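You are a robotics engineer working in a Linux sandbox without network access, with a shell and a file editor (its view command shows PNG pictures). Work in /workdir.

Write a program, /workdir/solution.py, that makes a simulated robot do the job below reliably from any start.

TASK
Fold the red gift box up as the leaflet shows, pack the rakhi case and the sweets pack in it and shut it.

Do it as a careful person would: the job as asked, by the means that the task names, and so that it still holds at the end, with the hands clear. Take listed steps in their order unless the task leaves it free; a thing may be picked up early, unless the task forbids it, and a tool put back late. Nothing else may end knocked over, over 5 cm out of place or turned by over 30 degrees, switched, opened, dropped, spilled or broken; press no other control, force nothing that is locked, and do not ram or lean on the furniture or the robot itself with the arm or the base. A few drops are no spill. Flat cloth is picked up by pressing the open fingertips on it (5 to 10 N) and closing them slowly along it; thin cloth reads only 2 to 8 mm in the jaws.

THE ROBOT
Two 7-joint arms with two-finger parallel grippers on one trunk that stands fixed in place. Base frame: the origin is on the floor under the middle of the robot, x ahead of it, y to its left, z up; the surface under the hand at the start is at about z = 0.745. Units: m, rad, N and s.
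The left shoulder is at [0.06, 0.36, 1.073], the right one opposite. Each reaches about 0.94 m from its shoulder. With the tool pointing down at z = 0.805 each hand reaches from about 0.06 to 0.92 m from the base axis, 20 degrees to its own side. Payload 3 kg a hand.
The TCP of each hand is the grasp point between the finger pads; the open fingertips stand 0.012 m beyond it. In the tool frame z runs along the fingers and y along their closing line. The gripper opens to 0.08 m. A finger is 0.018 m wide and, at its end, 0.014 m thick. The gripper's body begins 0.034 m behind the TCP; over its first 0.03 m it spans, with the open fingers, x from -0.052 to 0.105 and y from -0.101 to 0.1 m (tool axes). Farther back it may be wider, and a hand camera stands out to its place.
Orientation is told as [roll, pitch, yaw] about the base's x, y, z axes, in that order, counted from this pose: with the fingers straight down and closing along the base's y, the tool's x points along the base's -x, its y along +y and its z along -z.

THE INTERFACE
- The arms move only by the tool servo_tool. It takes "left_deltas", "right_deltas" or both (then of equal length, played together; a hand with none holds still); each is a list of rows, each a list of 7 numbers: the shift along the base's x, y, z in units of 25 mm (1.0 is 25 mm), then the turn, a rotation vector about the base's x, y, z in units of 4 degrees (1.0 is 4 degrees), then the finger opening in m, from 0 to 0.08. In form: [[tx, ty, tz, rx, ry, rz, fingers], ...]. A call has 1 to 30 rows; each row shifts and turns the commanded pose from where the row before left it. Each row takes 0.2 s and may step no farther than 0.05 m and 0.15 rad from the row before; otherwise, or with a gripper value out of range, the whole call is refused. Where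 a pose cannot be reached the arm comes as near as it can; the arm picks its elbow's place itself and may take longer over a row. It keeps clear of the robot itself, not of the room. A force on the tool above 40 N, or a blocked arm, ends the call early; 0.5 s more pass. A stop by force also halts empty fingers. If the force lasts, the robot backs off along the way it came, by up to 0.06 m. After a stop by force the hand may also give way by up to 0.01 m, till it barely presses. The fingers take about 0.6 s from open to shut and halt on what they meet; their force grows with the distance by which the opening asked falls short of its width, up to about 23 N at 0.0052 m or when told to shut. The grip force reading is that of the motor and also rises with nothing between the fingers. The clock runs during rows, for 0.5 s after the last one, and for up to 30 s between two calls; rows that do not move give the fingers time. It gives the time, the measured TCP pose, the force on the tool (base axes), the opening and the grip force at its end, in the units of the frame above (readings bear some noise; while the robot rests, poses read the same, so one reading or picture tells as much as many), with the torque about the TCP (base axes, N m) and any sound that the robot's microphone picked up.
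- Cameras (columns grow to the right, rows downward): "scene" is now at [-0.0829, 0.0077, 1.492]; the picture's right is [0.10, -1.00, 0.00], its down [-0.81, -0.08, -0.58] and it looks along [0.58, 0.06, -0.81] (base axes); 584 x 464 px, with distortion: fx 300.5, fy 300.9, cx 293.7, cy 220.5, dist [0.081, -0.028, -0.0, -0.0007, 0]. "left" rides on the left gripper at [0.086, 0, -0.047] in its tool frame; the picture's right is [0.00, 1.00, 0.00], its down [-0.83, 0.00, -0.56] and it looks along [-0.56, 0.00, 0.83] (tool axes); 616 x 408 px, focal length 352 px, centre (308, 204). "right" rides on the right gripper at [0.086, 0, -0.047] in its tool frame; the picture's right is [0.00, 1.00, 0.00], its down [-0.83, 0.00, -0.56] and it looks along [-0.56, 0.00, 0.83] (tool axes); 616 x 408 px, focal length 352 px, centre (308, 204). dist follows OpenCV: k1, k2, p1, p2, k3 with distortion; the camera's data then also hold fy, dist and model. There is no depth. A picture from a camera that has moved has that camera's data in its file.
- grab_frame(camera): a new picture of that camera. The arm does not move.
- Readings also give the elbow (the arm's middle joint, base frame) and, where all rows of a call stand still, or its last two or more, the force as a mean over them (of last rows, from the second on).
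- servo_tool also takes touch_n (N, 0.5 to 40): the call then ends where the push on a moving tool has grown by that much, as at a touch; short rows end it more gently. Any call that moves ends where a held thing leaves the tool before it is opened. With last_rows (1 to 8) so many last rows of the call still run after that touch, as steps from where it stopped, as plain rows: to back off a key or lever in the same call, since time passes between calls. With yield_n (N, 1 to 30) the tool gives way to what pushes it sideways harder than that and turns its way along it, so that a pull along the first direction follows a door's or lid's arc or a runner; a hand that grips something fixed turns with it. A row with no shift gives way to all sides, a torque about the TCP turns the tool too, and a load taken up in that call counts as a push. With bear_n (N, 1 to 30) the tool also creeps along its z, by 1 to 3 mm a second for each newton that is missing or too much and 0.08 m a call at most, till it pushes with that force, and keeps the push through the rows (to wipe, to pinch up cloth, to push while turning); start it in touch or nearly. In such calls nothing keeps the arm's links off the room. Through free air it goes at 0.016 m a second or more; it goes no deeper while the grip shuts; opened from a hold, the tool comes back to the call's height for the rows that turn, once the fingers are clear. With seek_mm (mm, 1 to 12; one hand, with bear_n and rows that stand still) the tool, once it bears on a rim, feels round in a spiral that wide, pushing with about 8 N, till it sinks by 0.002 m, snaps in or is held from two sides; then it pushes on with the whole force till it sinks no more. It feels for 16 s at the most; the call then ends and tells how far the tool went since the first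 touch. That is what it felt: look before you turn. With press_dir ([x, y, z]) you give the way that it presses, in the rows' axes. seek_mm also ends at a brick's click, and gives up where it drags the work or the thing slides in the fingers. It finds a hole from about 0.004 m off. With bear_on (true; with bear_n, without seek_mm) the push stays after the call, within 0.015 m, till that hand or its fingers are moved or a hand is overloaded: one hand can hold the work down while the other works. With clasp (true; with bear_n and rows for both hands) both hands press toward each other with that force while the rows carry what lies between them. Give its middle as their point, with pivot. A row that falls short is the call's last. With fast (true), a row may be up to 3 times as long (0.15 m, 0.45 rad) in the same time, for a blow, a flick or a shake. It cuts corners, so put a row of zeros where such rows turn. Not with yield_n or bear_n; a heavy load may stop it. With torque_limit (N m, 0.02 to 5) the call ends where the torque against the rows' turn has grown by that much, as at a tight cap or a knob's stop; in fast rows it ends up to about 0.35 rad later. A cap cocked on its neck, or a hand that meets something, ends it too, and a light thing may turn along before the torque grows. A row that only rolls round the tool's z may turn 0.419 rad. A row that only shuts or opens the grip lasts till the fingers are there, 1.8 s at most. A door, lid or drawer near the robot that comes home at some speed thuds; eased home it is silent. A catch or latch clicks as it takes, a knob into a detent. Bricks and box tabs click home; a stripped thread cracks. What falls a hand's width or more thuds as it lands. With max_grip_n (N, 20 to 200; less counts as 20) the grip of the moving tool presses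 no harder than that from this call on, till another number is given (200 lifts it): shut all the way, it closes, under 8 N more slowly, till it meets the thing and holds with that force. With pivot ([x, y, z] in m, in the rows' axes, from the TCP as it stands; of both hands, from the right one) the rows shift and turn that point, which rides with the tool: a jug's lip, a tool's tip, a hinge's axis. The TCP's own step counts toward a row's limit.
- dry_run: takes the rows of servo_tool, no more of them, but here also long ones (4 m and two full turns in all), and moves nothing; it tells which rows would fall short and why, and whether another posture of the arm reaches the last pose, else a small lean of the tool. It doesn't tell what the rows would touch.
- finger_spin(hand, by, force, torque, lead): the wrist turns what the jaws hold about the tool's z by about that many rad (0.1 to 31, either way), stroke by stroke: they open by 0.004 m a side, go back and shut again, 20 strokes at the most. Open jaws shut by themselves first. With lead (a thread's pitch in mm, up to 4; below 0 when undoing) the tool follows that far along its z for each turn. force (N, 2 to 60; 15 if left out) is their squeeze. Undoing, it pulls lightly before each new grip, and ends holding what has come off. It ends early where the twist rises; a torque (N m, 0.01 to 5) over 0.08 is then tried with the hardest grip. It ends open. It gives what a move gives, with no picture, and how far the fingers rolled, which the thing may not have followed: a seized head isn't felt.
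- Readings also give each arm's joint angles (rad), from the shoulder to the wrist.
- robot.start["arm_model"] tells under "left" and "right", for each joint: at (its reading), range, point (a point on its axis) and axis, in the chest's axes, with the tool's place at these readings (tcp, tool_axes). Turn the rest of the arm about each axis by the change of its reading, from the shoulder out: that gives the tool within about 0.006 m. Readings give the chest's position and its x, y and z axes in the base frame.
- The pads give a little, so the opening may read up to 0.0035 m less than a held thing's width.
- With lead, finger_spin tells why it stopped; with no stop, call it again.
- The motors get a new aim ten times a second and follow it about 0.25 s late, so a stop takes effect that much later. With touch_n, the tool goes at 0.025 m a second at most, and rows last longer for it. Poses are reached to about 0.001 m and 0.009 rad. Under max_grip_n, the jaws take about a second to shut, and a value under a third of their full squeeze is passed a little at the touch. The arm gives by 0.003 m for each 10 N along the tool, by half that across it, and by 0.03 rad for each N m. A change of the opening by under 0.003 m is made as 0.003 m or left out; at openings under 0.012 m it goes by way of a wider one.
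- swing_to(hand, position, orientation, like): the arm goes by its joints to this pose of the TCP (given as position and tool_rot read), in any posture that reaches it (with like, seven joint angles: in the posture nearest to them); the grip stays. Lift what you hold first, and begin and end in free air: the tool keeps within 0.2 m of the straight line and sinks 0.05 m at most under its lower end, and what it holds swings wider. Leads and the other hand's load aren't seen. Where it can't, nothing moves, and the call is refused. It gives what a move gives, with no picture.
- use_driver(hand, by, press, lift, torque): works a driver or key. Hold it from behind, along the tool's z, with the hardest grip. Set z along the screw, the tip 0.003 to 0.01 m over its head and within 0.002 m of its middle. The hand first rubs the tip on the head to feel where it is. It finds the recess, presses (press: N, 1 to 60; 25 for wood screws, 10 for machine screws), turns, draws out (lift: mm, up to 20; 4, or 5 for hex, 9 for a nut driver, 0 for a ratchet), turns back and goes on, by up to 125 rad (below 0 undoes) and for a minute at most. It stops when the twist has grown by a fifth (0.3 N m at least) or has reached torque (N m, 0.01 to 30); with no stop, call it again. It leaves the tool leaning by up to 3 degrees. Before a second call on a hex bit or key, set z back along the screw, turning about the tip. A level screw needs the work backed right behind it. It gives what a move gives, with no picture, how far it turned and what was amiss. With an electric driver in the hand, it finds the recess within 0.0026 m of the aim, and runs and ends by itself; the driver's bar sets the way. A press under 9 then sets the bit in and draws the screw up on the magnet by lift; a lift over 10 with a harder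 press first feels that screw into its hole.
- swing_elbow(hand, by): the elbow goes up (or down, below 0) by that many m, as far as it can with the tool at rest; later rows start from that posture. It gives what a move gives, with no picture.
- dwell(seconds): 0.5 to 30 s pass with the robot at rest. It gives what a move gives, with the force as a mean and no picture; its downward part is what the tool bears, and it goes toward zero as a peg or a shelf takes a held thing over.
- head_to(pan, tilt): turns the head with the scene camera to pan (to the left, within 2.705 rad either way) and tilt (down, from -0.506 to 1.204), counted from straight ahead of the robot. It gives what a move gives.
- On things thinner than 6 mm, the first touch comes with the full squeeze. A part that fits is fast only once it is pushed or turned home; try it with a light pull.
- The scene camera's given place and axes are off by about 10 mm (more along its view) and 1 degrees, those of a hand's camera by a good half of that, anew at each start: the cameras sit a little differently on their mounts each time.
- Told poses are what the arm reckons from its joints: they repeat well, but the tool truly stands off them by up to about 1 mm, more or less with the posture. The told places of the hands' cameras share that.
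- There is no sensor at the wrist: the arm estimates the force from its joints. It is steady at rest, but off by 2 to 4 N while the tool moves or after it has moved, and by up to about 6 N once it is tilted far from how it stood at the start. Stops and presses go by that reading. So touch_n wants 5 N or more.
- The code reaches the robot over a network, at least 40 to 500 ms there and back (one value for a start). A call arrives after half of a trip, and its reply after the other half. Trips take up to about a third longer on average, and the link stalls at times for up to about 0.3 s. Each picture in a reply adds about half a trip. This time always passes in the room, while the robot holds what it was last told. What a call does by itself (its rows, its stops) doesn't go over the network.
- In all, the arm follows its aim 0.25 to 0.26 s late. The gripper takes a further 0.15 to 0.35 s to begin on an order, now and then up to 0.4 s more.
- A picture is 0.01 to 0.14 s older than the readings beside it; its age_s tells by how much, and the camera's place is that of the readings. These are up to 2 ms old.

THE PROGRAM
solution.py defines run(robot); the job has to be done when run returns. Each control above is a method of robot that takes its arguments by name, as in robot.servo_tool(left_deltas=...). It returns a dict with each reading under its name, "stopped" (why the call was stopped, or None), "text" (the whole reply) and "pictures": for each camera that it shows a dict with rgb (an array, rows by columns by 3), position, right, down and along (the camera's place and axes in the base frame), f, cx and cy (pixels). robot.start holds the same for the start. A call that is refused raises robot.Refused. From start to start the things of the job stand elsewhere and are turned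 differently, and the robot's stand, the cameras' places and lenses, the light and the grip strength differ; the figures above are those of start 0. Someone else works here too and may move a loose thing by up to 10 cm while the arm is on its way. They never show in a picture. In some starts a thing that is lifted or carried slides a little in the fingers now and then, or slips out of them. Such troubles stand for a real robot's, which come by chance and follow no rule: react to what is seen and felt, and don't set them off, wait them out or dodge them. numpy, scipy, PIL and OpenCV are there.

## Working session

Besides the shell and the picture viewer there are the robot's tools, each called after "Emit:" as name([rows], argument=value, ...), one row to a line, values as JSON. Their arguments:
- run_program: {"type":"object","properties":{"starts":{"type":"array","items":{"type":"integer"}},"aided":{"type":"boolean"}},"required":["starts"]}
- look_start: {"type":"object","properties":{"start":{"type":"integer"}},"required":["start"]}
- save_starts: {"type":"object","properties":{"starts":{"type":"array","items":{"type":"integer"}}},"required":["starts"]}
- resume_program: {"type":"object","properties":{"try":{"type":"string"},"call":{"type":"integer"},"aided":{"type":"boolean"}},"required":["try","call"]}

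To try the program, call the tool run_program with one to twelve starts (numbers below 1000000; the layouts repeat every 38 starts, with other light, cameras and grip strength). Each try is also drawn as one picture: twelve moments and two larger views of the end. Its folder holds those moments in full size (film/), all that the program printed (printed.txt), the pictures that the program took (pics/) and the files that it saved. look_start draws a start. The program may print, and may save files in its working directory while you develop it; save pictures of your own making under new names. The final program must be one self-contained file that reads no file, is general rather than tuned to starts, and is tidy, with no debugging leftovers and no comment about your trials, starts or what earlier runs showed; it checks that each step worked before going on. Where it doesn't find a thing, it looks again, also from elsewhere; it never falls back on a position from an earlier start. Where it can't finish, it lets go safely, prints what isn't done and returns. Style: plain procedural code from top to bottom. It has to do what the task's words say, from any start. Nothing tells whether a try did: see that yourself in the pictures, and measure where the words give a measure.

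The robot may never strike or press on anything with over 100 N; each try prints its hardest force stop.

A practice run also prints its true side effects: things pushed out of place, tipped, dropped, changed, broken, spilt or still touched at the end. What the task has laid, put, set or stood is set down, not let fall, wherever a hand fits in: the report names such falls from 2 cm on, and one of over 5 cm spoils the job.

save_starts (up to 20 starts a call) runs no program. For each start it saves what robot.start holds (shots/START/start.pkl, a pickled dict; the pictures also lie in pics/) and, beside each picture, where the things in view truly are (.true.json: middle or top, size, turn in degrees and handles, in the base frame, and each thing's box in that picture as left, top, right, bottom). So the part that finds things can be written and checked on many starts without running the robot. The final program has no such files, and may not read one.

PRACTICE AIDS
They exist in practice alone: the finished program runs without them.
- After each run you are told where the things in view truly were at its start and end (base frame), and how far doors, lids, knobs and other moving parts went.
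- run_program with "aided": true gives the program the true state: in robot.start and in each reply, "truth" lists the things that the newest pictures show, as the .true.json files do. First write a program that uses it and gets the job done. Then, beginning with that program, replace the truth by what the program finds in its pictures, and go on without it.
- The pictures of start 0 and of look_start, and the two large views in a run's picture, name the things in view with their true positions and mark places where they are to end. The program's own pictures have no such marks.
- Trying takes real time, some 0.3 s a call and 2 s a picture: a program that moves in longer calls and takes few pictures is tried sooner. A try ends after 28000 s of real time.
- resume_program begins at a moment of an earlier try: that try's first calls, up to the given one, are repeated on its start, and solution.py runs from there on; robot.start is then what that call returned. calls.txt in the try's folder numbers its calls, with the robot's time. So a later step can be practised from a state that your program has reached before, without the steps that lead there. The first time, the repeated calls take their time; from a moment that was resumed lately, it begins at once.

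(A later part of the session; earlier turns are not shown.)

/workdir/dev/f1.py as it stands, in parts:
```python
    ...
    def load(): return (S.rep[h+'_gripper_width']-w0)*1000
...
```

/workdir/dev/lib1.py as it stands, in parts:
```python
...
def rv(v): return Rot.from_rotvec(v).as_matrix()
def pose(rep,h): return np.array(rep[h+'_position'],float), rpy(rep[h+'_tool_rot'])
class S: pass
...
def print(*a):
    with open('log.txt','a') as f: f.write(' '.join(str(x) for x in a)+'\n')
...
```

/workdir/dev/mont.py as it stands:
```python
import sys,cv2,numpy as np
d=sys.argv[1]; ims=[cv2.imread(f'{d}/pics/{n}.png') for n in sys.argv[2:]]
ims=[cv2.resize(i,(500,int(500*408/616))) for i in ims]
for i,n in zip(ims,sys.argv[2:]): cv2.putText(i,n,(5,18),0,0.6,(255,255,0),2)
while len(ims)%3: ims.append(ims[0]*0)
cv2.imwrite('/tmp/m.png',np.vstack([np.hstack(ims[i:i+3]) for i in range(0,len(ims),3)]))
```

Emit:
run_program(starts=[0,3,28], aided=true)

```text
start 0: the program ran to its end; ended at 26 s after 20 calls; force stops 0; side effects: none; picture: runs/048_start0/film.png
truly, at the start (base frame, m): red gift box middle [0.451, 0.09, 0.746], turned -141.0 degrees; rakhi case middle [0.43, 0.299, 0.754], turned -178.0 degrees; red gift box inside top [0.452, 0.089, 0.748], turned -141.0 degrees; sweets pack middle [0.466, -0.248, 0.754], turned 23.0 degrees; red gift box right lid wing middle [0.503, -0.121, 0.746], turned to 0.0 degrees (shut 90.0, open 0.0); red gift box lid middle [0.573, -0.059, 0.746], turned to 0.0 degrees (shut 90.0, open 0.0); red gift box right back ear middle [0.433, -0.052, 0.746], turned to 0.0 degrees (shut 90.0, open 0.0); red gift box lid flap middle [0.63, -0.128, 0.746], turned to 0.0 degrees (shut 90.0, open 0.0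); red gift box left front ear middle [0.466, 0.235, 0.746], turned to -0.0 degrees (shut 90.0, open 0.0); red gift box back wall middle [0.514, 0.014, 0.746], turned to -0.0 degrees (shut 90.0, open 0.0); red gift box inner wall middle [0.355, 0.207, 0.746], turned to 0.0 degrees (shut 90.0, open 0.0); red gift box wall top middle [0.371, 0.187, 0.746], turned to -0.0 degrees (shut 90.0, open 0.0); red gift box front wall middle [0.387, 0.167, 0.746], turned to -0.0 degrees (shut 90.0, open 0.0); red gift box left lid wing middle [0.648, -0.001, 0.746], turned to 0.0 degrees (shut 90.0, open 0.0); red gift box right side middle [0.37, 0.024, 0.746], turned to 0.0 degrees (shut 90.0, open 0.0); red gift box left side middle [0.531, 0.157, 0.746], turned to 0.0 degrees (shut 90.0, open 0.0)
truly, at the end (base frame, m): red gift box middle [0.451, 0.09, 0.746], turned -141.0 degrees; rakhi case middle [0.43, 0.299, 0.754], turned -178.0 degrees; red gift box inside top [0.452, 0.089, 0.748], turned -141.0 degrees; sweets pack middle [0.466, -0.248, 0.754], turned 23.0 degrees; red gift box left front ear middle [0.466, 0.235, 0.746], turned to -0.0 degrees (shut 90.0, open 0.0); red gift box inner wall middle [0.355, 0.207, 0.746], turned to 0.0 degrees (shut 90.0, open 0.0); red gift box wall top middle [0.371, 0.187, 0.746], turned to -0.0 degrees (shut 90.0, open 0.0); orange t-shirt middle [0.671, 0.455, 0.777], its own corners (two of the hem, then the upper outer ends) [[0.592, 0.45, 0.746], [0.664, 0.458, 0.746], [0.72, 0.356, 0.746], [0.616, 0.532, 0.746]], the middle of its top edge [0.755, 0.432, 0.75], 20% lying open; red gift box front wall middle [0.387, 0.167, 0.746], turned to -0.0 degrees (shut 90.0, open 0.0); red gift box left side middle [0.531, 0.157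, 0.746], turned to 0.0 degrees (shut 90.0, open 0.0); red gift box right lid wing middle [0.503, -0.121, 0.746], turned to 0.0 degrees (shut 90.0, open 0.0); red gift box lid flap middle [0.63, -0.128, 0.746], turned to 0.0 degrees (shut 90.0, open 0.0); red gift box right front ear middle [0.306, 0.103, 0.746], turned to -0.0 degrees (shut 90.0, open 0.0); red gift box right back ear middle [0.433, -0.052, 0.746], turned to 0.0 degrees (shut 90.0, open 0.0); red gift box left back ear middle [0.594, 0.08, 0.746], turned to 0.0 degrees (shut 90.0, open 0.0); red gift box lid middle [0.573, -0.059, 0.746], turned to 0.0 degrees (shut 90.0, open 0.0)
truly, parts that move: red gift box right lid wing turns from 90 (shut) to 0 (open) degrees: 0 at the start, 0 to 0 on the way, 0 at the end; red gift box lid turns from 90 (shut) to 0 (open) degrees: 0 at the start, 0 to 0 on the way, 0 at the end; red gift box right back ear turns from 90 (shut) to 0 (open) degrees: 0 at the start, 0 to 0 on the way, 0 at the end; red gift box lid flap turns from 90 (shut) to 0 (open) degrees: 0 at the start, 0 to 0 on the way, 0 at the end; red gift box left front ear turns from 90 (shut) to 0 (open) degrees: -0 at the start, -0 to -0 on the way, -0 at the end; red gift box back wall turns from 90 (shut) to 0 (open) degrees: -0 at the start, -0 to -0 on the way, -0 at the end; red gift box inner wall turns from 90 (shut) to 0 (open) degrees: 0 at the start, 0 to 0 on the way, 0 at the end; red gift box wall top turns from 90 (shut) to 0 (open) degrees: -0 at the start, -0 to -0 on the way, -0 at the end

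start 3: the program ran to its end; ended at 28 s after 20 calls; force stops 0; side effects: none; picture: runs/048_start3/film.png
truly, at the start (base frame, m): red gift box middle [0.686, 0.069, 0.746], turned 117.0 degrees; rakhi case middle [0.654, 0.327, 0.754], turned -16.0 degrees; red gift box inside top [0.684, 0.068, 0.748], turned 117.0 degrees; sweets pack middle [0.652, -0.281, 0.754], turned 94.0 degrees; red gift box right back ear middle [0.551, 0.117, 0.746], turned to 0.0 degrees (shut 90.0, open 0.0); red gift box left lid wing middle [0.554, -0.104, 0.746], turned to 0.0 degrees (shut 90.0, open 0.0); red gift box right side middle [0.639, 0.162, 0.746], turned to 0.0 degrees (shut 90.0, open 0.0); red gift box lid flap middle [0.434, -0.059, 0.746], turned to 0.0 degrees (shut 90.0, open 0.0); red gift box right lid wing middle [0.468, 0.064, 0.746], turned to 0.0 degrees (shut 90.0, open 0.0); red gift box lid middle [0.513, -0.018, 0.746], turned to 0.0 degrees (shut 90.0, open 0.0); red gift box left back ear middle [0.645, -0.068, 0.746], turned to 0.0 degrees (shut 90.0, open 0.0); red gift box right front ear middle [0.729, 0.208, 0.746], turned to -0.0 degrees (shut 90.0, open 0.0); red gift box back wall middle [0.597, 0.024, 0.746], turned to -0.0 degrees (shut 90.0, open 0.0); red gift box front wall middle [0.774, 0.114, 0.746], turned to -0.0 degrees (shut 90.0, open 0.0); red gift box wall top middle [0.797, 0.126, 0.746], turned to -0.0 degrees (shut 90.0, open 0.0); red gift box left side middle [0.733, -0.024, 0.746], turned to 0.0 degrees (shut 90.0, open 0.0)
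truly, at the end (base frame, m): red gift box middle [0.686, 0.069, 0.746], turned 117.0 degrees; rakhi case middle [0.654, 0.327, 0.754], turned -16.0 degrees; red gift box inside top [0.684, 0.068, 0.748], turned 117.0 degrees; sweets pack middle [0.652, -0.281, 0.754], turned 94.0 degrees; red gift box right back ear middle [0.551, 0.117, 0.746], turned to 0.0 degrees (shut 90.0, open 0.0); red gift box right side middle [0.639, 0.162, 0.746], turned to 0.0 degrees (shut 90.0, open 0.0); red gift box left lid wing middle [0.554, -0.104, 0.746], turned to 0.0 degrees (shut 90.0, open 0.0); red gift box right lid wing middle [0.468, 0.064, 0.746], turned to 0.0 degrees (shut 90.0, open 0.0); red gift box lid flap middle [0.434, -0.059, 0.746], turned to 0.0 degrees (shut 90.0, open 0.0); red gift box right front ear middle [0.729, 0.208, 0.746], turned to -0.0 degrees (shut 90.0, open 0.0)
truly, parts that move: red gift box right back ear turns from 90 (shut) to 0 (open) degrees: 0 at the start, 0 to 0 on the way, 0 at the end; red gift box left lid wing turns from 90 (shut) to 0 (open) degrees: 0 at the start, 0 to 0 on the way, 0 at the end; red gift box right side turns from 90 (shut) to 0 (open) degrees: 0 at the start, 0 to 0 on the way, 0 at the end; red gift box lid flap turns from 90 (shut) to 0 (open) degrees: 0 at the start, 0 to 0 on the way, 0 at the end; red gift box right lid wing turns from 90 (shut) to 0 (open) degrees: 0 at the start, 0 to 0 on the way, 0 at the end; red gift box lid turns from 90 (shut) to 0 (open) degrees: 0 at the start, 0 to 0 on the way, 0 at the end; red gift box left back ear turns from 90 (shut) to 0 (open) degrees: 0 at the start, 0 to 0 on the way, 0 at the end; red gift box right front ear turns from 90 (shut) to 0 (open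) degrees: -0 at the start, -0 to -0 on the way, -0 at the end

start 28: the program ran to its end; ended at 36 s after 20 calls; force stops 0; side effects: none; picture: runs/048_start28/film.png
truly, at the start (base frame, m): red gift box middle [0.448, -0.031, 0.746], turned -123.0 degrees; rakhi case middle [0.478, 0.246, 0.754], turned 172.0 degrees; red gift box inside top [0.45, -0.032, 0.748], turned -123.0 degrees; sweets pack middle [0.444, -0.319, 0.754], turned -96.0 degrees; red gift box right lid wing middle [0.563, -0.216, 0.746], turned to 0.0 degrees (shut 90.0, open 0.0); red gift box left side middle [0.504, 0.056, 0.746], turned to 0.0 degrees (shut 90.0, open 0.0); red gift box left back ear middle [0.587, 0.003, 0.746], turned to 0.0 degrees (shut 90.0, open 0.0); red gift box left front ear middle [0.419, 0.111, 0.746], turned to -0.0 degrees (shut 90.0, open 0.0); red gift box right back ear middle [0.476, -0.172, 0.746], turned to 0.0 degrees (shut 90.0, open 0.0); red gift box lid flap middle [0.687, -0.183, 0.746], turned to 0.0 degrees (shut 90.0, open 0.0); red gift box lid middle [0.611, -0.135, 0.746], turned to 0.0 degrees (shut 90.0, open 0.0); red gift box left lid wing middle [0.664, -0.058, 0.746], turned to 0.0 degrees (shut 90.0, open 0.0); red gift box back wall middle [0.532, -0.085, 0.746], turned to -0.0 degrees (shut 90.0, open 0.0); orange t-shirt middle [0.671, 0.405, 0.777], its own corners (two of the hem, then the upper outer ends) [[0.592, 0.4, 0.746], [0.664, 0.408, 0.746], [0.72, 0.306, 0.746], [0.616, 0.482, 0.746]], the middle of its top edge [0.755, 0.382, 0.75], 20% lying open; red gift box front wall middle [0.365, 0.022, 0.746], turned to -0.0 degrees (shut 90.0, open 0.0); red gift box right side middle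 [0.392, -0.119, 0.746], turned to 0.0 degrees (shut 90.0, open 0.0)
truly, at the end (base frame, m): red gift box middle [0.448, -0.031, 0.746], turned -123.0 degrees; rakhi case middle [0.478, 0.246, 0.754], turned 172.0 degrees; red gift box inside top [0.45, -0.032, 0.748], turned -123.0 degrees; sweets pack middle [0.444, -0.319, 0.754], turned -96.0 degrees; orange t-shirt middle [0.671, 0.405, 0.777], its own corners (two of the hem, then the upper outer ends) [[0.592, 0.4, 0.746], [0.664, 0.408, 0.746], [0.72, 0.306, 0.746], [0.616, 0.482, 0.746]], the middle of its top edge [0.755, 0.382, 0.75], 20% lying open; red gift box right lid wing middle [0.563, -0.216, 0.746], turned to 0.0 degrees (shut 90.0, open 0.0); red gift box right back ear middle [0.476, -0.172, 0.746], turned to 0.0 degrees (shut 90.0, open 0.0); red gift box right side middle [0.392, -0.119, 0.746], turned to 0.0 degrees (shut 90.0, open 0.0); red gift box left front ear middle [0.419, 0.111, 0.746], turned to -0.0 degrees (shut 90.0, open 0.0); red gift box lid middle [0.611, -0.135, 0.746], turned to 0.0 degrees (shut 90.0, open 0.0); red gift box back wall middle [0.532, -0.085, 0.746], turned to -0.0 degrees (shut 90.0, open 0.0); red gift box lid flap middle [0.687, -0.183, 0.746], turned to 0.0 degrees (shut 90.0, open 0.0); red gift box left side middle [0.504, 0.056, 0.746], turned to 0.0 degrees (shut 90.0, open 0.0); red gift box right front ear middle [0.307, -0.064, 0.746], turned to -0.0 degrees (shut 90.0, open 0.0)
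truly, parts that move: red gift box right lid wing turns from 90 (shut) to 0 (open) degrees: 0 at the start, 0 to 0 on the way, 0 at the end; red gift box left side turns from 90 (shut) to 0 (open) degrees: 0 at the start, 0 to 0 on the way, 0 at the end; red gift box left back ear turns from 90 (shut) to 0 (open) degrees: 0 at the start, 0 to 0 on the way, 0 at the end; red gift box left front ear turns from 90 (shut) to 0 (open) degrees: -0 at the start, -0 to -0 on the way, -0 at the end; red gift box right back ear turns from 90 (shut) to 0 (open) degrees: 0 at the start, 0 to 0 on the way, 0 at the end; red gift box lid flap turns from 90 (shut) to 0 (open) degrees: 0 at the start, 0 to 0 on the way, 0 at the end; red gift box lid turns from 90 (shut) to 0 (open) degrees: 0 at the start, 0 to 0 on the way, 0 at the end; red gift box left lid wing turns from 90 (shut) to 0 (open) degrees: 0 at the start, 0 to 0 on the way, 0 at the end
```

```bash
cd /workdir; cat runs/048_start0/log.txt | cut -c1-300; ls runs/048_start0/pics | grep png | tr '\n' ' '; python3 dev/mont.py runs/048_start28 $(ls runs/048_start28/pics | grep png | sed 's/.png//' | tail -9)
```

```text
start t=0  ([0.451, 0.09, 0.746], -141.0, 0)
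[0.5 0.1 0.7] -140.4661368845441
taken
['stopped', 'text', 'taken', 'truth', 'pictures']
000_left.png 000_right.png 000_scene.png 001_scene.png 004_scene.png 005_right.png 007_right.png 010_right.png 012_right.png 015_left.png 017_left.png 020_left.png 022_left.png 
```

View /tmp/m.png

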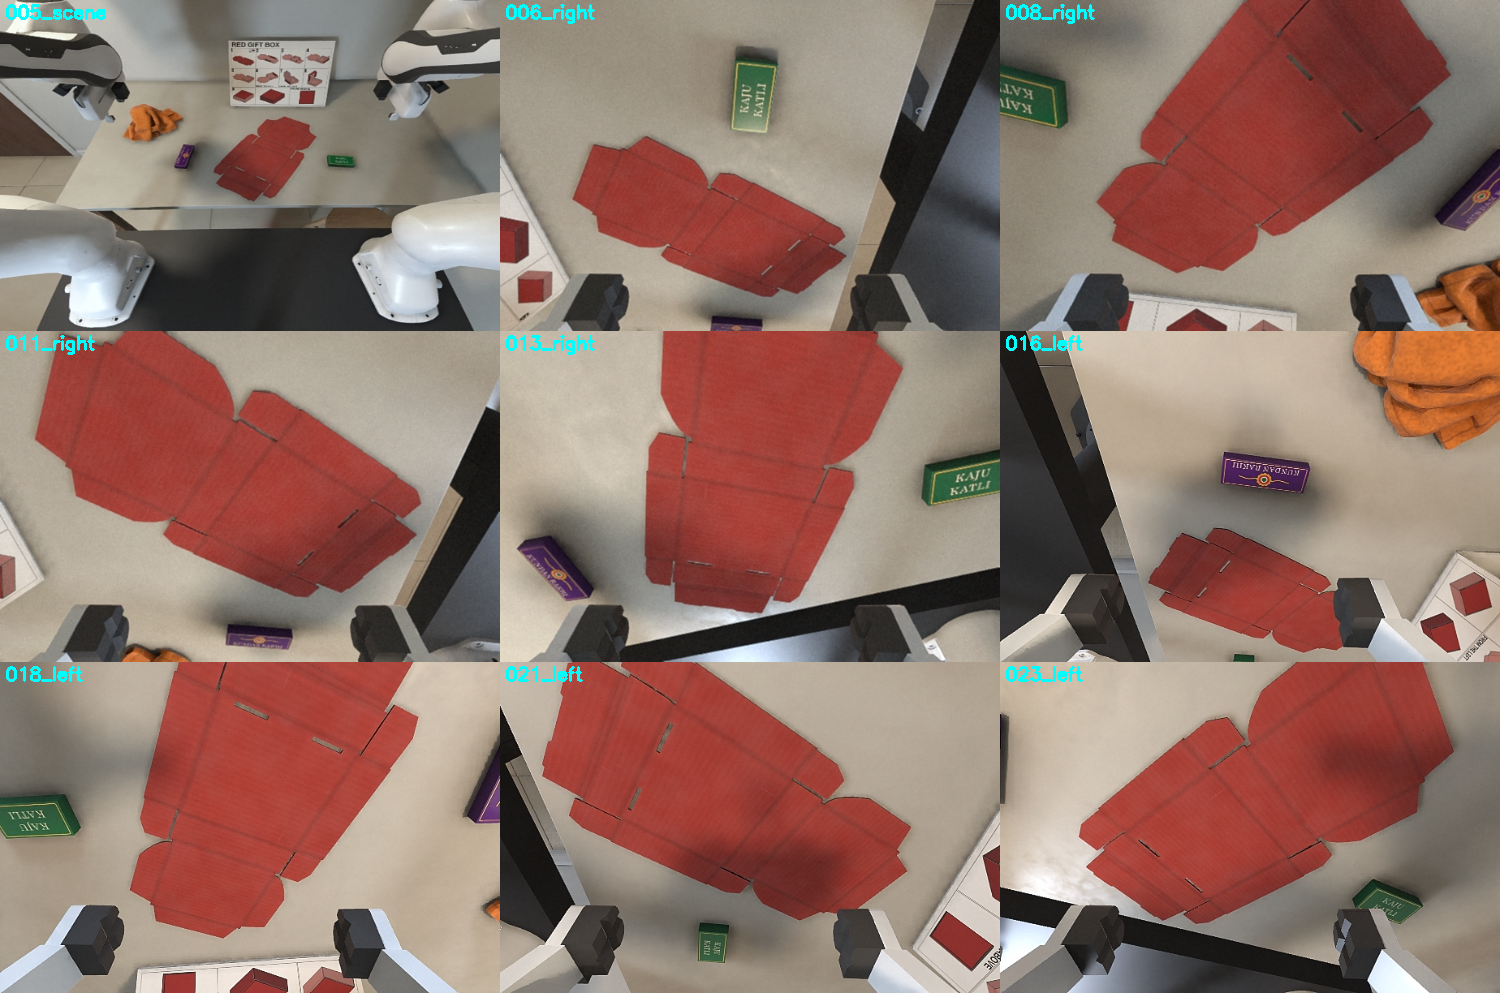

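```bash
mkdir -p /workdir/src; cd /workdir/src; cat > a_head.py <<'E'
"""Folds the red gift box as its leaflet shows, packs the rakhi case and the sweets in it and shuts it.

Lengths are in mm and angles in degrees. The box frame has its origin on the table under the middle of
the box's floor: u to the right as seen from the front wall, v toward the lid, z up.
A pose of a hand is (place of the TCP, tool axes, finger opening), in the base frame.
"""
import cv2
import numpy as np
from scipy.optimize import least_squares
from scipy.spatial.transform import Rotation

TABLE = 745.0
CARD = 3.0
TIP = 12.4
FINGER_HALF_WIDTH = 9.0
FINGER_THICKNESS = 13.2
X, Y, Z = np.eye(3)
LEFT, RIGHT = -1, 1
NAME = {LEFT: "left", RIGHT: "right"}
CAMERAS = ("scene", "left", "right")

# The flat blank, panel by panel: parent, outline (anticlockwise, the crease to the parent first) and
# the outline's edges that are creases. The panels of the right half are mirrored to the left.
MIDDLE_PANELS = {
    "floor": (None, [(-81.5, -76.5), (81.5, -76.5), (81.5, 76.5), (-81.5, 76.5)], (0, 1, 2, 3)),
    "front wall": ("floor", [(81.5, -76.5), (-81.5, -76.5), (-81.5, -121.6), (81.5, -121.6)], (0, 2)),
    "wall top": ("front wall", [(77, -121.6), (-77, -121.6), (-77, -128.3), (77, -128.3)], (0, 2)),
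    "inner wall": ("wall top", [(77, -128.3), (-77, -128.3), (-77, -171), (77, -171)], (0, 2)),
    "back wall": ("floor", [(-81.5, 76.5), (81.5, 76.5), (81.5, 121.6), (-81.5, 121.6)], (0, 2)),
    "lid": ("back wall", [(-77, 121.6), (77, 121.6), (77, 264.8), (-77, 264.8)], (0, 1, 2, 3)),
    "flap": ("lid", [(-71, 264.8), (71, 264.8), (61, 300.5), (-61, 300.5)], (0,)),
}
RIGHT_PANELS = {
    "side": ("floor", [(81.5, 73), (81.5, -73), (126.7, -73), (126.7, 73)], (0, 1, 3)),
    "front ear": ("side", [(125, -73), (85, -73), (88, -132), (115, -132), (125, -120)], (0,)),
    "back ear": ("side", [(85, 73), (125, 73), (125, 114), (115, 124.5), (88, 124.5)], (0,)),
    "wing": ("lid", [(77, 257), (77, 127), (87, 130), (100, 143), (114, 167), (114, 243)], (0,)),
}
PANELS = {name: (parent, np.array(outline, float), creases) for name, (parent, outline, creases) in MIDDLE_PANELS.items()}
for part, (parent, outline, creases) in RIGHT_PANELS.items():
    corners = len(outline)
    mirrored = [outline[(1 - i) % corners] for i in range(corners)]
    PANELS["right " + part] = ("right side" if parent == "side" else parent, np.array(outline, float), creases)
    PANELS["left " + part] = ("left side" if parent == "side" else parent, np.array(mirrored, float) * (-1, 1),
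                              tuple(-i % corners for i in creases))
POSE = {"x": 50.0, "y": 50.0, "yaw": 20.0}

# What is known: the box's place and turn, the angle of each crease, and each camera's offset on its mount.
known = {}
white = {}


def turn(axis, angle):
    return Rotation.from_rotvec(np.radians(angle) * np.asarray(axis, float)).as_matrix()


def unit(angle):
    return np.array([np.cos(np.radians(angle)), np.sin(np.radians(angle))])


def wrapped(angle):
    return (angle + 180) % 360 - 180


E
cat > b_vision.py <<'E'
# ---------------------------------------------------------------- seeing

def make_view(name, picture):
    """A picture with its colours balanced on the pale table, and how red each pixel is."""
    rgb = picture["rgb"].astype(np.float32) + 4
    if name not in white:
        pixels = rgb.reshape(-1, 3)
        pale = pixels[(pixels.min(1) > 0.65 * pixels.max(1)) & (pixels.max(1) > 70) & (pixels.max(1) < 250)]
        white[name] = np.median(pale / pale[:, 1:2], axis=0)
    rgb /= white[name]
    red, green, blue = cv2.split(rgb)
    tint = cv2.GaussianBlur(green - blue, (0, 0), 1.0)
    redness = np.maximum(red - green - 1.3 * np.abs(tint), 0)
    return dict(picture, name=name, rgb=rgb, redness=redness, purity=cv2.GaussianBlur(redness / (red + 6), (0, 0), 0.7),
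                place=1000 * np.array(picture["position"]), rows=rgb.shape[0] - (4 if name == "scene" else 80),
                axes=np.column_stack([picture["right"], picture["down"], picture["along"]]))


def snap(robot, name):
    return make_view(name, robot.grab_frame(camera=name)["pictures"][name])


def camera_pose(view, state):
    offset = np.array([state[view["name"], i] for i in range(6)])
    return view["place"] + view["axes"] @ offset[:3], view["axes"] @ turn(offset[3:], 1)


def project(view, state, points):
    place, axes = camera_pose(view, state)
    local = (points - place) @ axes
    flat = local[..., :2] / np.maximum(local[..., 2:], 1)
    if "dist" in view:
        k1, k2, p1, p2, k3 = view["dist"]
        x, y = np.moveaxis(np.clip(flat, -1.6, 1.6), -1, 0)
        r = x * x + y * y
        radial = 1 + r * (k1 + r * (k2 + r * k3))
        flat = np.stack([x * radial + 2 * p1 * x * y + p2 * (r + 2 * x * x),
                         y * radial + p1 * (r + 2 * y * y) + 2 * p2 * x * y], axis=-1)
    return flat * (view["f"], view.get("fy", view["f"])) + (view["cx"], view["cy"])


def in_view(view, pixels):
    return (pixels > 3).all(-1) & (pixels < (view["rgb"].shape[1] - 4, view["rows"])).all(-1)


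def read(image, pixels):
    pixels = pixels.astype(np.float32)
    return cv2.remap(image, pixels[..., 0], pixels[..., 1], cv2.INTER_LINEAR)


def outline_marks():
    """Points along the rims of both faces of all panels: panel, place, direction, way out, face, is it a cut edge."""
    marks = []
    for index, (parent, outline, creases) in enumerate(PANELS.values()):
        for edge, (start, end) in enumerate(zip(outline, np.roll(outline, -1, axis=0))):
            length = np.linalg.norm(end - start)
            along = (end - start) / length
            count = max(1, int(length / 6))
            for distance in (np.arange(count) + 0.5) * length / count:
                for face in (-1, 1):
                    marks.append((index, (*(start + along * distance), CARD / 2 * (1 + face)), (*along, 0),
                                  (along[1], -along[0], 0), (0, 0, face), edge not in creases))
    return [np.array(column) for column in zip(*marks)]


MARK_PANEL, MARK_PLACE, MARK_ALONG, MARK_OUT, MARK_FACE, MARK_CUT = outline_marks()


def panel_frames(state):
    """The turn and the shift that take each panel from the flat blank to its place in the base frame."""
    frames = {}
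    for name, (parent, outline, _) in PANELS.items():
        if parent is None:
            frames[name] = turn(Z, state["yaw"]), np.array([state["x"], state["y"], TABLE])
            continue
        crease = np.append(outline[1] - outline[0], 0)
        hinge = np.append(outline[0], CARD / 2)
        fold = turn(crease / np.linalg.norm(crease), state[name])
        axes, shift = frames[parent]
        frames[name] = axes @ fold, shift + axes @ (hinge - fold @ hinge)
    return np.array([axes for axes, _ in frames.values()]), np.array([shift for _, shift in frames.values()])


def placed(frames, marks, vectors=None):
    """Marks, or vectors that belong to them, in the base frame."""
    panel = MARK_PANEL[marks]
    turned = np.einsum("nij,nj->ni", frames[0][panel], (MARK_PLACE if vectors is None else vectors)[marks])
    return turned + frames[1][panel] if vectors is None else turned


def first_hit(frames, eye, points):
    """Where the rays from the eye through the points first meet the card, as a share of the way to each point."""
    nearest = np.full(len(points), np.inf)
    for (_, outline, _), axes, shift in zip(PANELS.values(), *frames):
        start, rays = (eye - shift) @ axes, (points - eye) @ axes
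        share = ((CARD if start[2] > CARD / 2 else 0) - start[2]) / (rays[:, 2] + 1e-9)
        edges = np.roll(outline, -1, axis=0) - outline
        offsets = (start[:2] + share[:, None] * rays[:, :2])[:, None] - outline
        inside = (edges[:, 0] * offsets[..., 1] - edges[:, 1] * offsets[..., 0] > -1e-6).all(1)
        nearest = np.where(inside & (share > 0), np.minimum(nearest, share), nearest)
    return nearest


def visible_marks(view, state, parts, stripes):
    """The marks at which red has to end in this view, their pixels, and the way out of the red there.

    Red ends at the box's silhouette and, with stripes, also where a brown cut edge faces the camera."""
    frames = panel_frames(state)
    eye = camera_pose(view, state)[0]
    marks = np.flatnonzero(np.isin(MARK_PANEL, [list(PANELS).index(name) for name in parts]))
    points = placed(frames, marks)
    sight = (eye - points) / np.linalg.norm(eye - points, axis=1, keepdims=True)
    marks = marks[((placed(frames, marks, MARK_FACE) * sight).sum(1) > 0.1) & in_view(view, project(view, state, points))]
    points, out = placed(frames, marks), placed(frames, marks, MARK_OUT)
    distance = np.linalg.norm(eye - points, axis=1)
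    sight = (eye - points) / distance[:, None]
    across = np.cross(sight, placed(frames, marks, MARK_ALONG))
    across *= np.sign((across * out).sum(1, keepdims=True)) / np.linalg.norm(across, axis=1, keepdims=True)
    pixel_size = distance / view["f"]
    beside = points + across * (2 + 2 * pixel_size)[:, None]
    behind = first_hit(frames, eye, beside)
    stripe = stripes & MARK_CUT[marks] & (CARD * (out * sight).sum(1) > 1.6 * pixel_size) & (behind > 1 + 3 / distance)
    keep = (first_hit(frames, eye, points) > 1 - 1 / distance) & (np.isinf(behind) | stripe)
    pixels = project(view, state, points[keep])
    along = project(view, state, (points + placed(frames, marks, MARK_ALONG))[keep]) - pixels
    normal = along[:, ::-1] * (1, -1) / np.linalg.norm(along, axis=1, keepdims=True)
    normal *= np.sign((normal * (project(view, state, beside[keep]) - pixels)).sum(1, keepdims=True))
    return marks[keep], pixels, normal


def red_ends(view, pixels, normal, reach):
    """How far out along each normal the red ends, within reach pixels (nan where it does not)."""
    if len(pixels) == 0:
        return np.zeros(0)
    steps = np.arange(-reach - 2.5, reach + 2.6, 0.5)
    line = pixels[:, None] + steps[:, None] * normal[:, None]
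    redness, purity = read(view["redness"], line), read(view["purity"], line)
    drop = redness[:, 2:-6] + redness[:, 3:-5] - redness[:, 5:-3] - redness[:, 6:-2]
    real = (purity[:, :-8] > 0.3) & (np.minimum(purity[:, 8:], purity[:, 6:-2]) < 0.62 * purity[:, :-8])
    real &= in_view(view, line[:, 4:-4])
    peak = (real & (drop > 0))[:, 1:-1] & (drop[:, 1:-1] >= drop[:, :-2]) & (drop[:, 1:-1] > drop[:, 2:])
    steps = steps[5:-5]
    best = np.argmax(peak * drop[:, 1:-1] / (1 + (steps / reach) ** 2), axis=1)
    rows = np.arange(len(pixels))
    before, top, after = (drop[rows, best + i] for i in range(3))
    found = steps[best] + 0.25 * (before - after) / np.minimum(before - 2 * top + after, -1e-3)
    return np.where(peak[rows, best], found, np.nan)


def agreement(views, state, parts=PANELS, reach=2.0):
    """How many of the expected edge points the pictures bear out, and how many there are."""
    found = np.concatenate([red_ends(view, *visible_marks(view, state, parts, True)[1:], reach) for view in views])
    return np.nansum(np.maximum(1 - 0.5 * (found / reach) ** 2, 0)), len(found)


def fit(views, state, free, parts=PANELS, reaches=(10, 5, 3, 2)):
    """Changes the free values (name: how far it may be off) till the model's edges lie on those in the pictures."""
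    start, spread = np.array([state[key] for key in free]), np.array(list(free.values()))

    def with_change(change):
        return {**state, **dict(zip(free, start + change * spread))}

    def misses(change, matches, scale):
        trial = with_change(change)
        frames = panel_frames(trial)
        miss = np.concatenate([((project(view, trial, placed(frames, marks)) - target) * normal).sum(1)
                               for view, marks, target, normal in matches])
        return np.concatenate([0.5 * miss / np.sqrt(np.sqrt(1 + (miss / scale) ** 2)), change])

    change = np.zeros(len(free))
    for reach in reaches:
        matches = []
        for view in views:
            marks, pixels, normal = visible_marks(view, with_change(change), parts, reach <= 3)
            found = red_ends(view, pixels, normal, reach)
            ok = np.isfinite(found)
            matches.append((view, marks[ok], pixels[ok] + found[ok, None] * normal[ok], normal[ok]))
        change = least_squares(misses, change, args=(matches, reach / 5), diff_step=None, max_nfev=8).x
    return with_change(change)


def search(views, state, parts, shift, angle):
    """The place and turn of the box, within shift and angle, at which most of it falls on red."""
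    frames = panel_frames({**state, "x": 0, "y": 0, "yaw": 0})
    marks = np.flatnonzero(np.isin(MARK_PANEL, [list(PANELS).index(name) for name in parts]))[::7]
    points = placed(frames, marks) - 3 * placed(frames, marks, MARK_OUT)
    while shift > 8:
        blur = [cv2.GaussianBlur((view["purity"] > 0.3).astype(np.float32), (0, 0), shift / (60 if view["name"] == "scene" else 25) + 0.5)
                for view in views]
        steps = np.linspace(-shift, shift, 25)
        grid = np.stack(np.meshgrid(state["x"] + steps, state["y"] + steps, [0]), axis=-1).reshape(-1, 1, 3)
        best = -1, None
        for yaw in state["yaw"] + np.linspace(-angle, angle, 31 if angle > 60 else 11):
            score = sum(read(red, project(view, state, grid + points @ turn(Z, yaw).T)).mean(1) for view, red in zip(views, blur))
            if score.max() > best[0]:
                best = score.max(), {"x": grid[score.argmax(), 0, 0], "y": grid[score.argmax(), 0, 1], "yaw": wrapped(yaw)}
        state = {**state, **best[1]}
        shift, angle = shift / 7, min(angle / 3, 14)
    return state


def forget():
    """All that is taken for granted at the start: the blank lies flat somewhere ahead."""
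    white.clear()
    known.clear()
    known.update({name: 0.0 for name in PANELS}, x=520.0, y=0.0, yaw=0.0)
    known.update({(camera, i): 0.0 for camera in CAMERAS for i in range(6)})


def calibrate(views):
    """Finds the flat blank and, from the many views of it, how each camera sits on its mount."""
    mounts = {(camera, i): (6.0 if i < 3 else 0.6) * (2 if camera == "scene" else 1) for camera in CAMERAS for i in range(6)}
    state = search([view for view in views if view["name"] != "scene"], known, PANELS, 60, 10)
    known.update(fit(views, state, {**POSE, **mounts}, reaches=(24, 16, 10, 6, 4, 3, 2)))


E
cat > /workdir/dev/off.py <<'E'
import sys,json,glob,time,os
exec(open('/workdir/src/a_head.py').read()+open('/workdir/src/b_vision.py').read())
np.set_printoptions(precision=2,suppress=True)
def loadv(p):
    c=json.load(open(p+'.json')); c['rgb']=cv2.imread(p+'.png')[:,:,::-1]; return make_view(p.split('_')[-1],c)
def views_of(d): return [loadv(p[:-4]) for p in sorted(glob.glob(d+'/pics/*.png'))]
def overlay(v,st,parts=PANELS,k=2,reach=2):
    im=cv2.resize(np.clip(v['rgb'][:,:,::-1],0,255).astype(np.uint8),None,fx=k,fy=k,interpolation=cv2.INTER_CUBIC)
    m,px,n=visible_marks(v,st,parts,True); f=red_ends(v,px,n,reach)
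    for p,x in zip(px,f): cv2.circle(im,tuple(int(round(a)) for a in (p+0.5)*k-0.5),1 if k<2 else 2,(0,255,0) if np.isfinite(x) else (255,120,0),-1)
    return im
E
cd /workdir; cat > /tmp/t1.py <<'E'
exec(open('/workdir/dev/off.py').read())
import pickle
for s in (0,3,28):
    forget(); V=views_of(f'runs/048_start{s}')[4:]
    t=time.time(); known.update(search(V[:1],known,PANELS,320,180)); print([round(known[k],1) for k in POSE],time.time()-t)
    calibrate(V); print([round(known[k],2) for k in POSE],time.time()-t,[np.round(agreement([v],known)) for v in V])
    for c in CAMERAS: print(c,np.array([known[c,i] for i in range(6)]))
    pickle.dump(dict(known),open(f'/tmp/k{s}.pkl','wb'))
    print(open(f'runs/048_start{s}/log.txt').read().split('\n')[:2])
E
python3 /tmp/t1.py
```

```text
[np.float64(447.6), np.float64(91.4), np.float64(-140.4)] 0.39682435989379883
[np.float64(450.78), np.float64(89.87), np.float64(-140.46)] 2.8363523483276367 [array([232., 242.]), array([108., 116.]), array([205., 259.]), array([172., 219.]), array([168., 207.]), array([135., 174.]), array([189., 232.]), array([191., 227.]), array([219., 265.])]
scene [ 4.91  1.4  -5.52  0.41 -0.35  0.73]
left [ 1.35  1.32 -2.32 -0.76  0.38 -0.26]
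right [-0.58 -0.27 -0.03 -0.37  0.1  -0.04]
['start t=0  ([0.451, 0.09, 0.746], -141.0, 0)', '[0.5 0.1 0.7] -140.4661368845441']
[np.float64(592.4), np.float64(38.1), np.float64(-65.6)] 0.289900541305542
[np.float64(567.62), np.float64(15.8), np.float64(-66.63)] 2.2072479724884033 [array([109., 238.]), array([ 46., 108.]), array([ 27., 188.]), array([ 54., 262.]), array([ 28., 187.]), array([ 19., 146.]), array([ 40., 212.]), array([ 62., 263.]), array([ 39., 192.])]
scene [ 4.39  1.44 -1.07 -0.81  0.79 -0.11]
left [-2.72  2.02  7.99 -0.29 -0.49  0.18]
right [-5.21 -5.04  1.94  0.22 -0.33 -0.3 ]
['start t=0  ([0.686, 0.069, 0.746], 117.0, 0)', '[0.7 0.1 0.7] 116.93320193657698']
[np.float64(417.1), np.float64(-15.2), np.float64(-128.4)] 0.2710280418395996
[np.float64(448.4), np.float64(-31.72), np.float64(-122.6)] 2.2794246673583984 [array([228., 238.]), array([162., 177.]), array([177., 224.]), array([216., 258.]), array([165., 191.]), array([ 81., 112.]), array([174., 213.]), array([192., 251.]), array([205., 244.])]
scene [ -0.7   -3.89 -13.92   0.75  -0.02   0.83]
left [ 7.24  2.88 -8.7  -0.58  0.13 -0.68]
right [ 3.01 -3.61 -3.24 -0.12  0.19 -0.24]
['start t=0  ([0.448, -0.031, 0.746], -123.0, 0)', '[ 0.4 -0.   0.7] -122.50474807703095']
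```

```bash
cd /workdir; cat > /tmp/t2.py <<'E'
exec(open('/workdir/dev/off.py').read())
import pickle
res=0.25; us=np.arange(55,135,res); vs=np.arange(310,-185,-res); U,Vv=np.meshgrid(us,vs)
acc=0;n=0
for s in (0,28):
    forget(); V=views_of(f'runs/048_start{s}')[5:]; known.update(pickle.load(open(f'/tmp/k{s}.pkl','rb')))
    for v in V:
        for m in (1,-1):
            P=np.stack([m*U,Vv,0*U+3],-1)@turn(Z,known['yaw']).T+[known['x'],known['y'],TABLE]
            px=project(v,known,P); w=in_view(v,px)*(300/np.linalg.norm(P-v['place'],axis=-1))**4
            r=read(v['redness'],px); loc=read(cv2.GaussianBlur(cv2.dilate(v['redness'],np.ones((9,9))),(0,0),2),px)
            acc=acc+w*np.clip(r/np.maximum(loc,25),0,1); n=n+w
im=cv2.cvtColor((acc/n*255).astype(np.uint8),cv2.COLOR_GRAY2BGR)
for name,(p,o,c) in PANELS.items():
    q=np.c_[(o[:,0]-55)/res,(310-o[:,1])/res]; cv2.polylines(im,[np.round(q*16).astype(np.int32)],True,(0,0,255),1,cv2.LINE_AA,4)
for v in range(-180,310,10): cv2.putText(im,str(v),(285,int((310-v)/res)+4),0,0.35,(0,255,255),1); cv2.line(im,(275,int((310-v)/res)),(283,int((310-v)/res)),(0,255,255))
cv2.imwrite('/tmp/m.png',np.hstack([im[i*660:(i+1)*660] for i in range(3)]))
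A=acc/n
def cross(p,d,r=6):
    t=np.arange(-r,r,0.1); q=np.array(p)+t[:,None]*np.array(d); f=read(A.astype(np.float32),np.c_[(q[:,0]-55)/res,(310-q[:,1])/res][None])[0]
    h=(f[:len(f)//2].max()+f[len(f)//2:].min())/2; i=np.flatnonzero((f[:-1]>h)&(f[1:]<=h)); i=i[np.argmin(abs(t[i]))] if len(i) else 0; return t[i]
for name,(p,o,c) in PANELS.items():
    if 'left' in name: continue
    for e,(a,b) in enumerate(zip(o,np.roll(o,-1,0))):
        d=(b-a)/np.linalg.norm(b-a); nn=np.array([d[1],-d[0]])
        if e in c and not(name=='inner wall' and e==2): continue
        pts=[a+(b-a)*f for f in (0.15,0.35,0.5,0.65,0.85)]; 
        if min(q[0] for q in pts)<56: pts=[np.array([u,a[1]]) for u in (57,60,66,70,73)] if abs(d[1])<.01 else []
        if pts: print(name,a,b,np.array([cross(q,nn) for q in pts]))
E
python3 /tmp/t2.py
```

```text
front wall [  81.5 -121.6] [ 81.5 -76.5] [0.8 0.9 0.8 0.9 0.8]
wall top [  77.  -128.3] [  77.  -121.6] [1.5 1.5 1.6 1.9 3.1]
inner wall [ -77. -171.] [  77. -171.] [3.7 3.3 0.8 0.8 0.8]
inner wall [  77. -171.] [  77.  -128.3] [-0.8 -0.2  0.2  0.6  1.2]
back wall [81.5 76.5] [ 81.5 121.6] [-0.3 -0.2 -0.2 -0.2 -0.2]
flap [ 71.  264.8] [ 61.  300.5] [ 0.7  0.5  0.3 -0.  -0.3]
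flap [ 61.  300.5] [-61.  300.5] [ 0.1 -0.3 -0.3 -1.6  0.9]
right side [126.7 -73. ] [126.7  73. ] [-0.3 -0.3 -0.3 -0.3 -0.3]
right front ear [ 85. -73.] [  88. -132.] [0.1 0.6 0.9 1.3 2.3]
right front ear [  88. -132.] [ 115. -132.] [0.4 0.4 0.4 0.5 0.5]
right front ear [ 115. -132.] [ 125. -120.] [-0.8 -1.6 -2.2 -2.6 -3.3]
right front ear [ 125. -120.] [125. -73.] [-1.  -0.6 -0.6 -0.6 -0.6]
right back ear [125.  73.] [125. 114.] [-0.5 -0.5 -0.5 -0.5 -1.9]
right back ear [125. 114.] [115.  124.5] [-3.9 -3.1 -2.4 -1.8 -0.9]
right back ear [115.  124.5] [ 88.  124.5] [0.5 0.5 0.5 0.5 0.5]
right back ear [ 88.  124.5] [85. 73.] [2.4 1.8 1.4 1.  0.3]
right wing [ 77. 127.] [ 87. 130.] [ 0.1 -0.   0.1 -0.  -0.3]
right wing [ 87. 130.] [100. 143.] [-0.1  0.5  0.5  0.3  0.1]
right wing [100. 143.] [114. 167.] [-0.   0.3  0.3  0.1 -0.3]
right wing [114. 167.] [114. 243.] [-0.1 -0.1 -0.1 -0.2 -0. ]
right wing [114. 243.] [ 77. 257.] [-0.   0.2  0.3  0.4  0.5]
```

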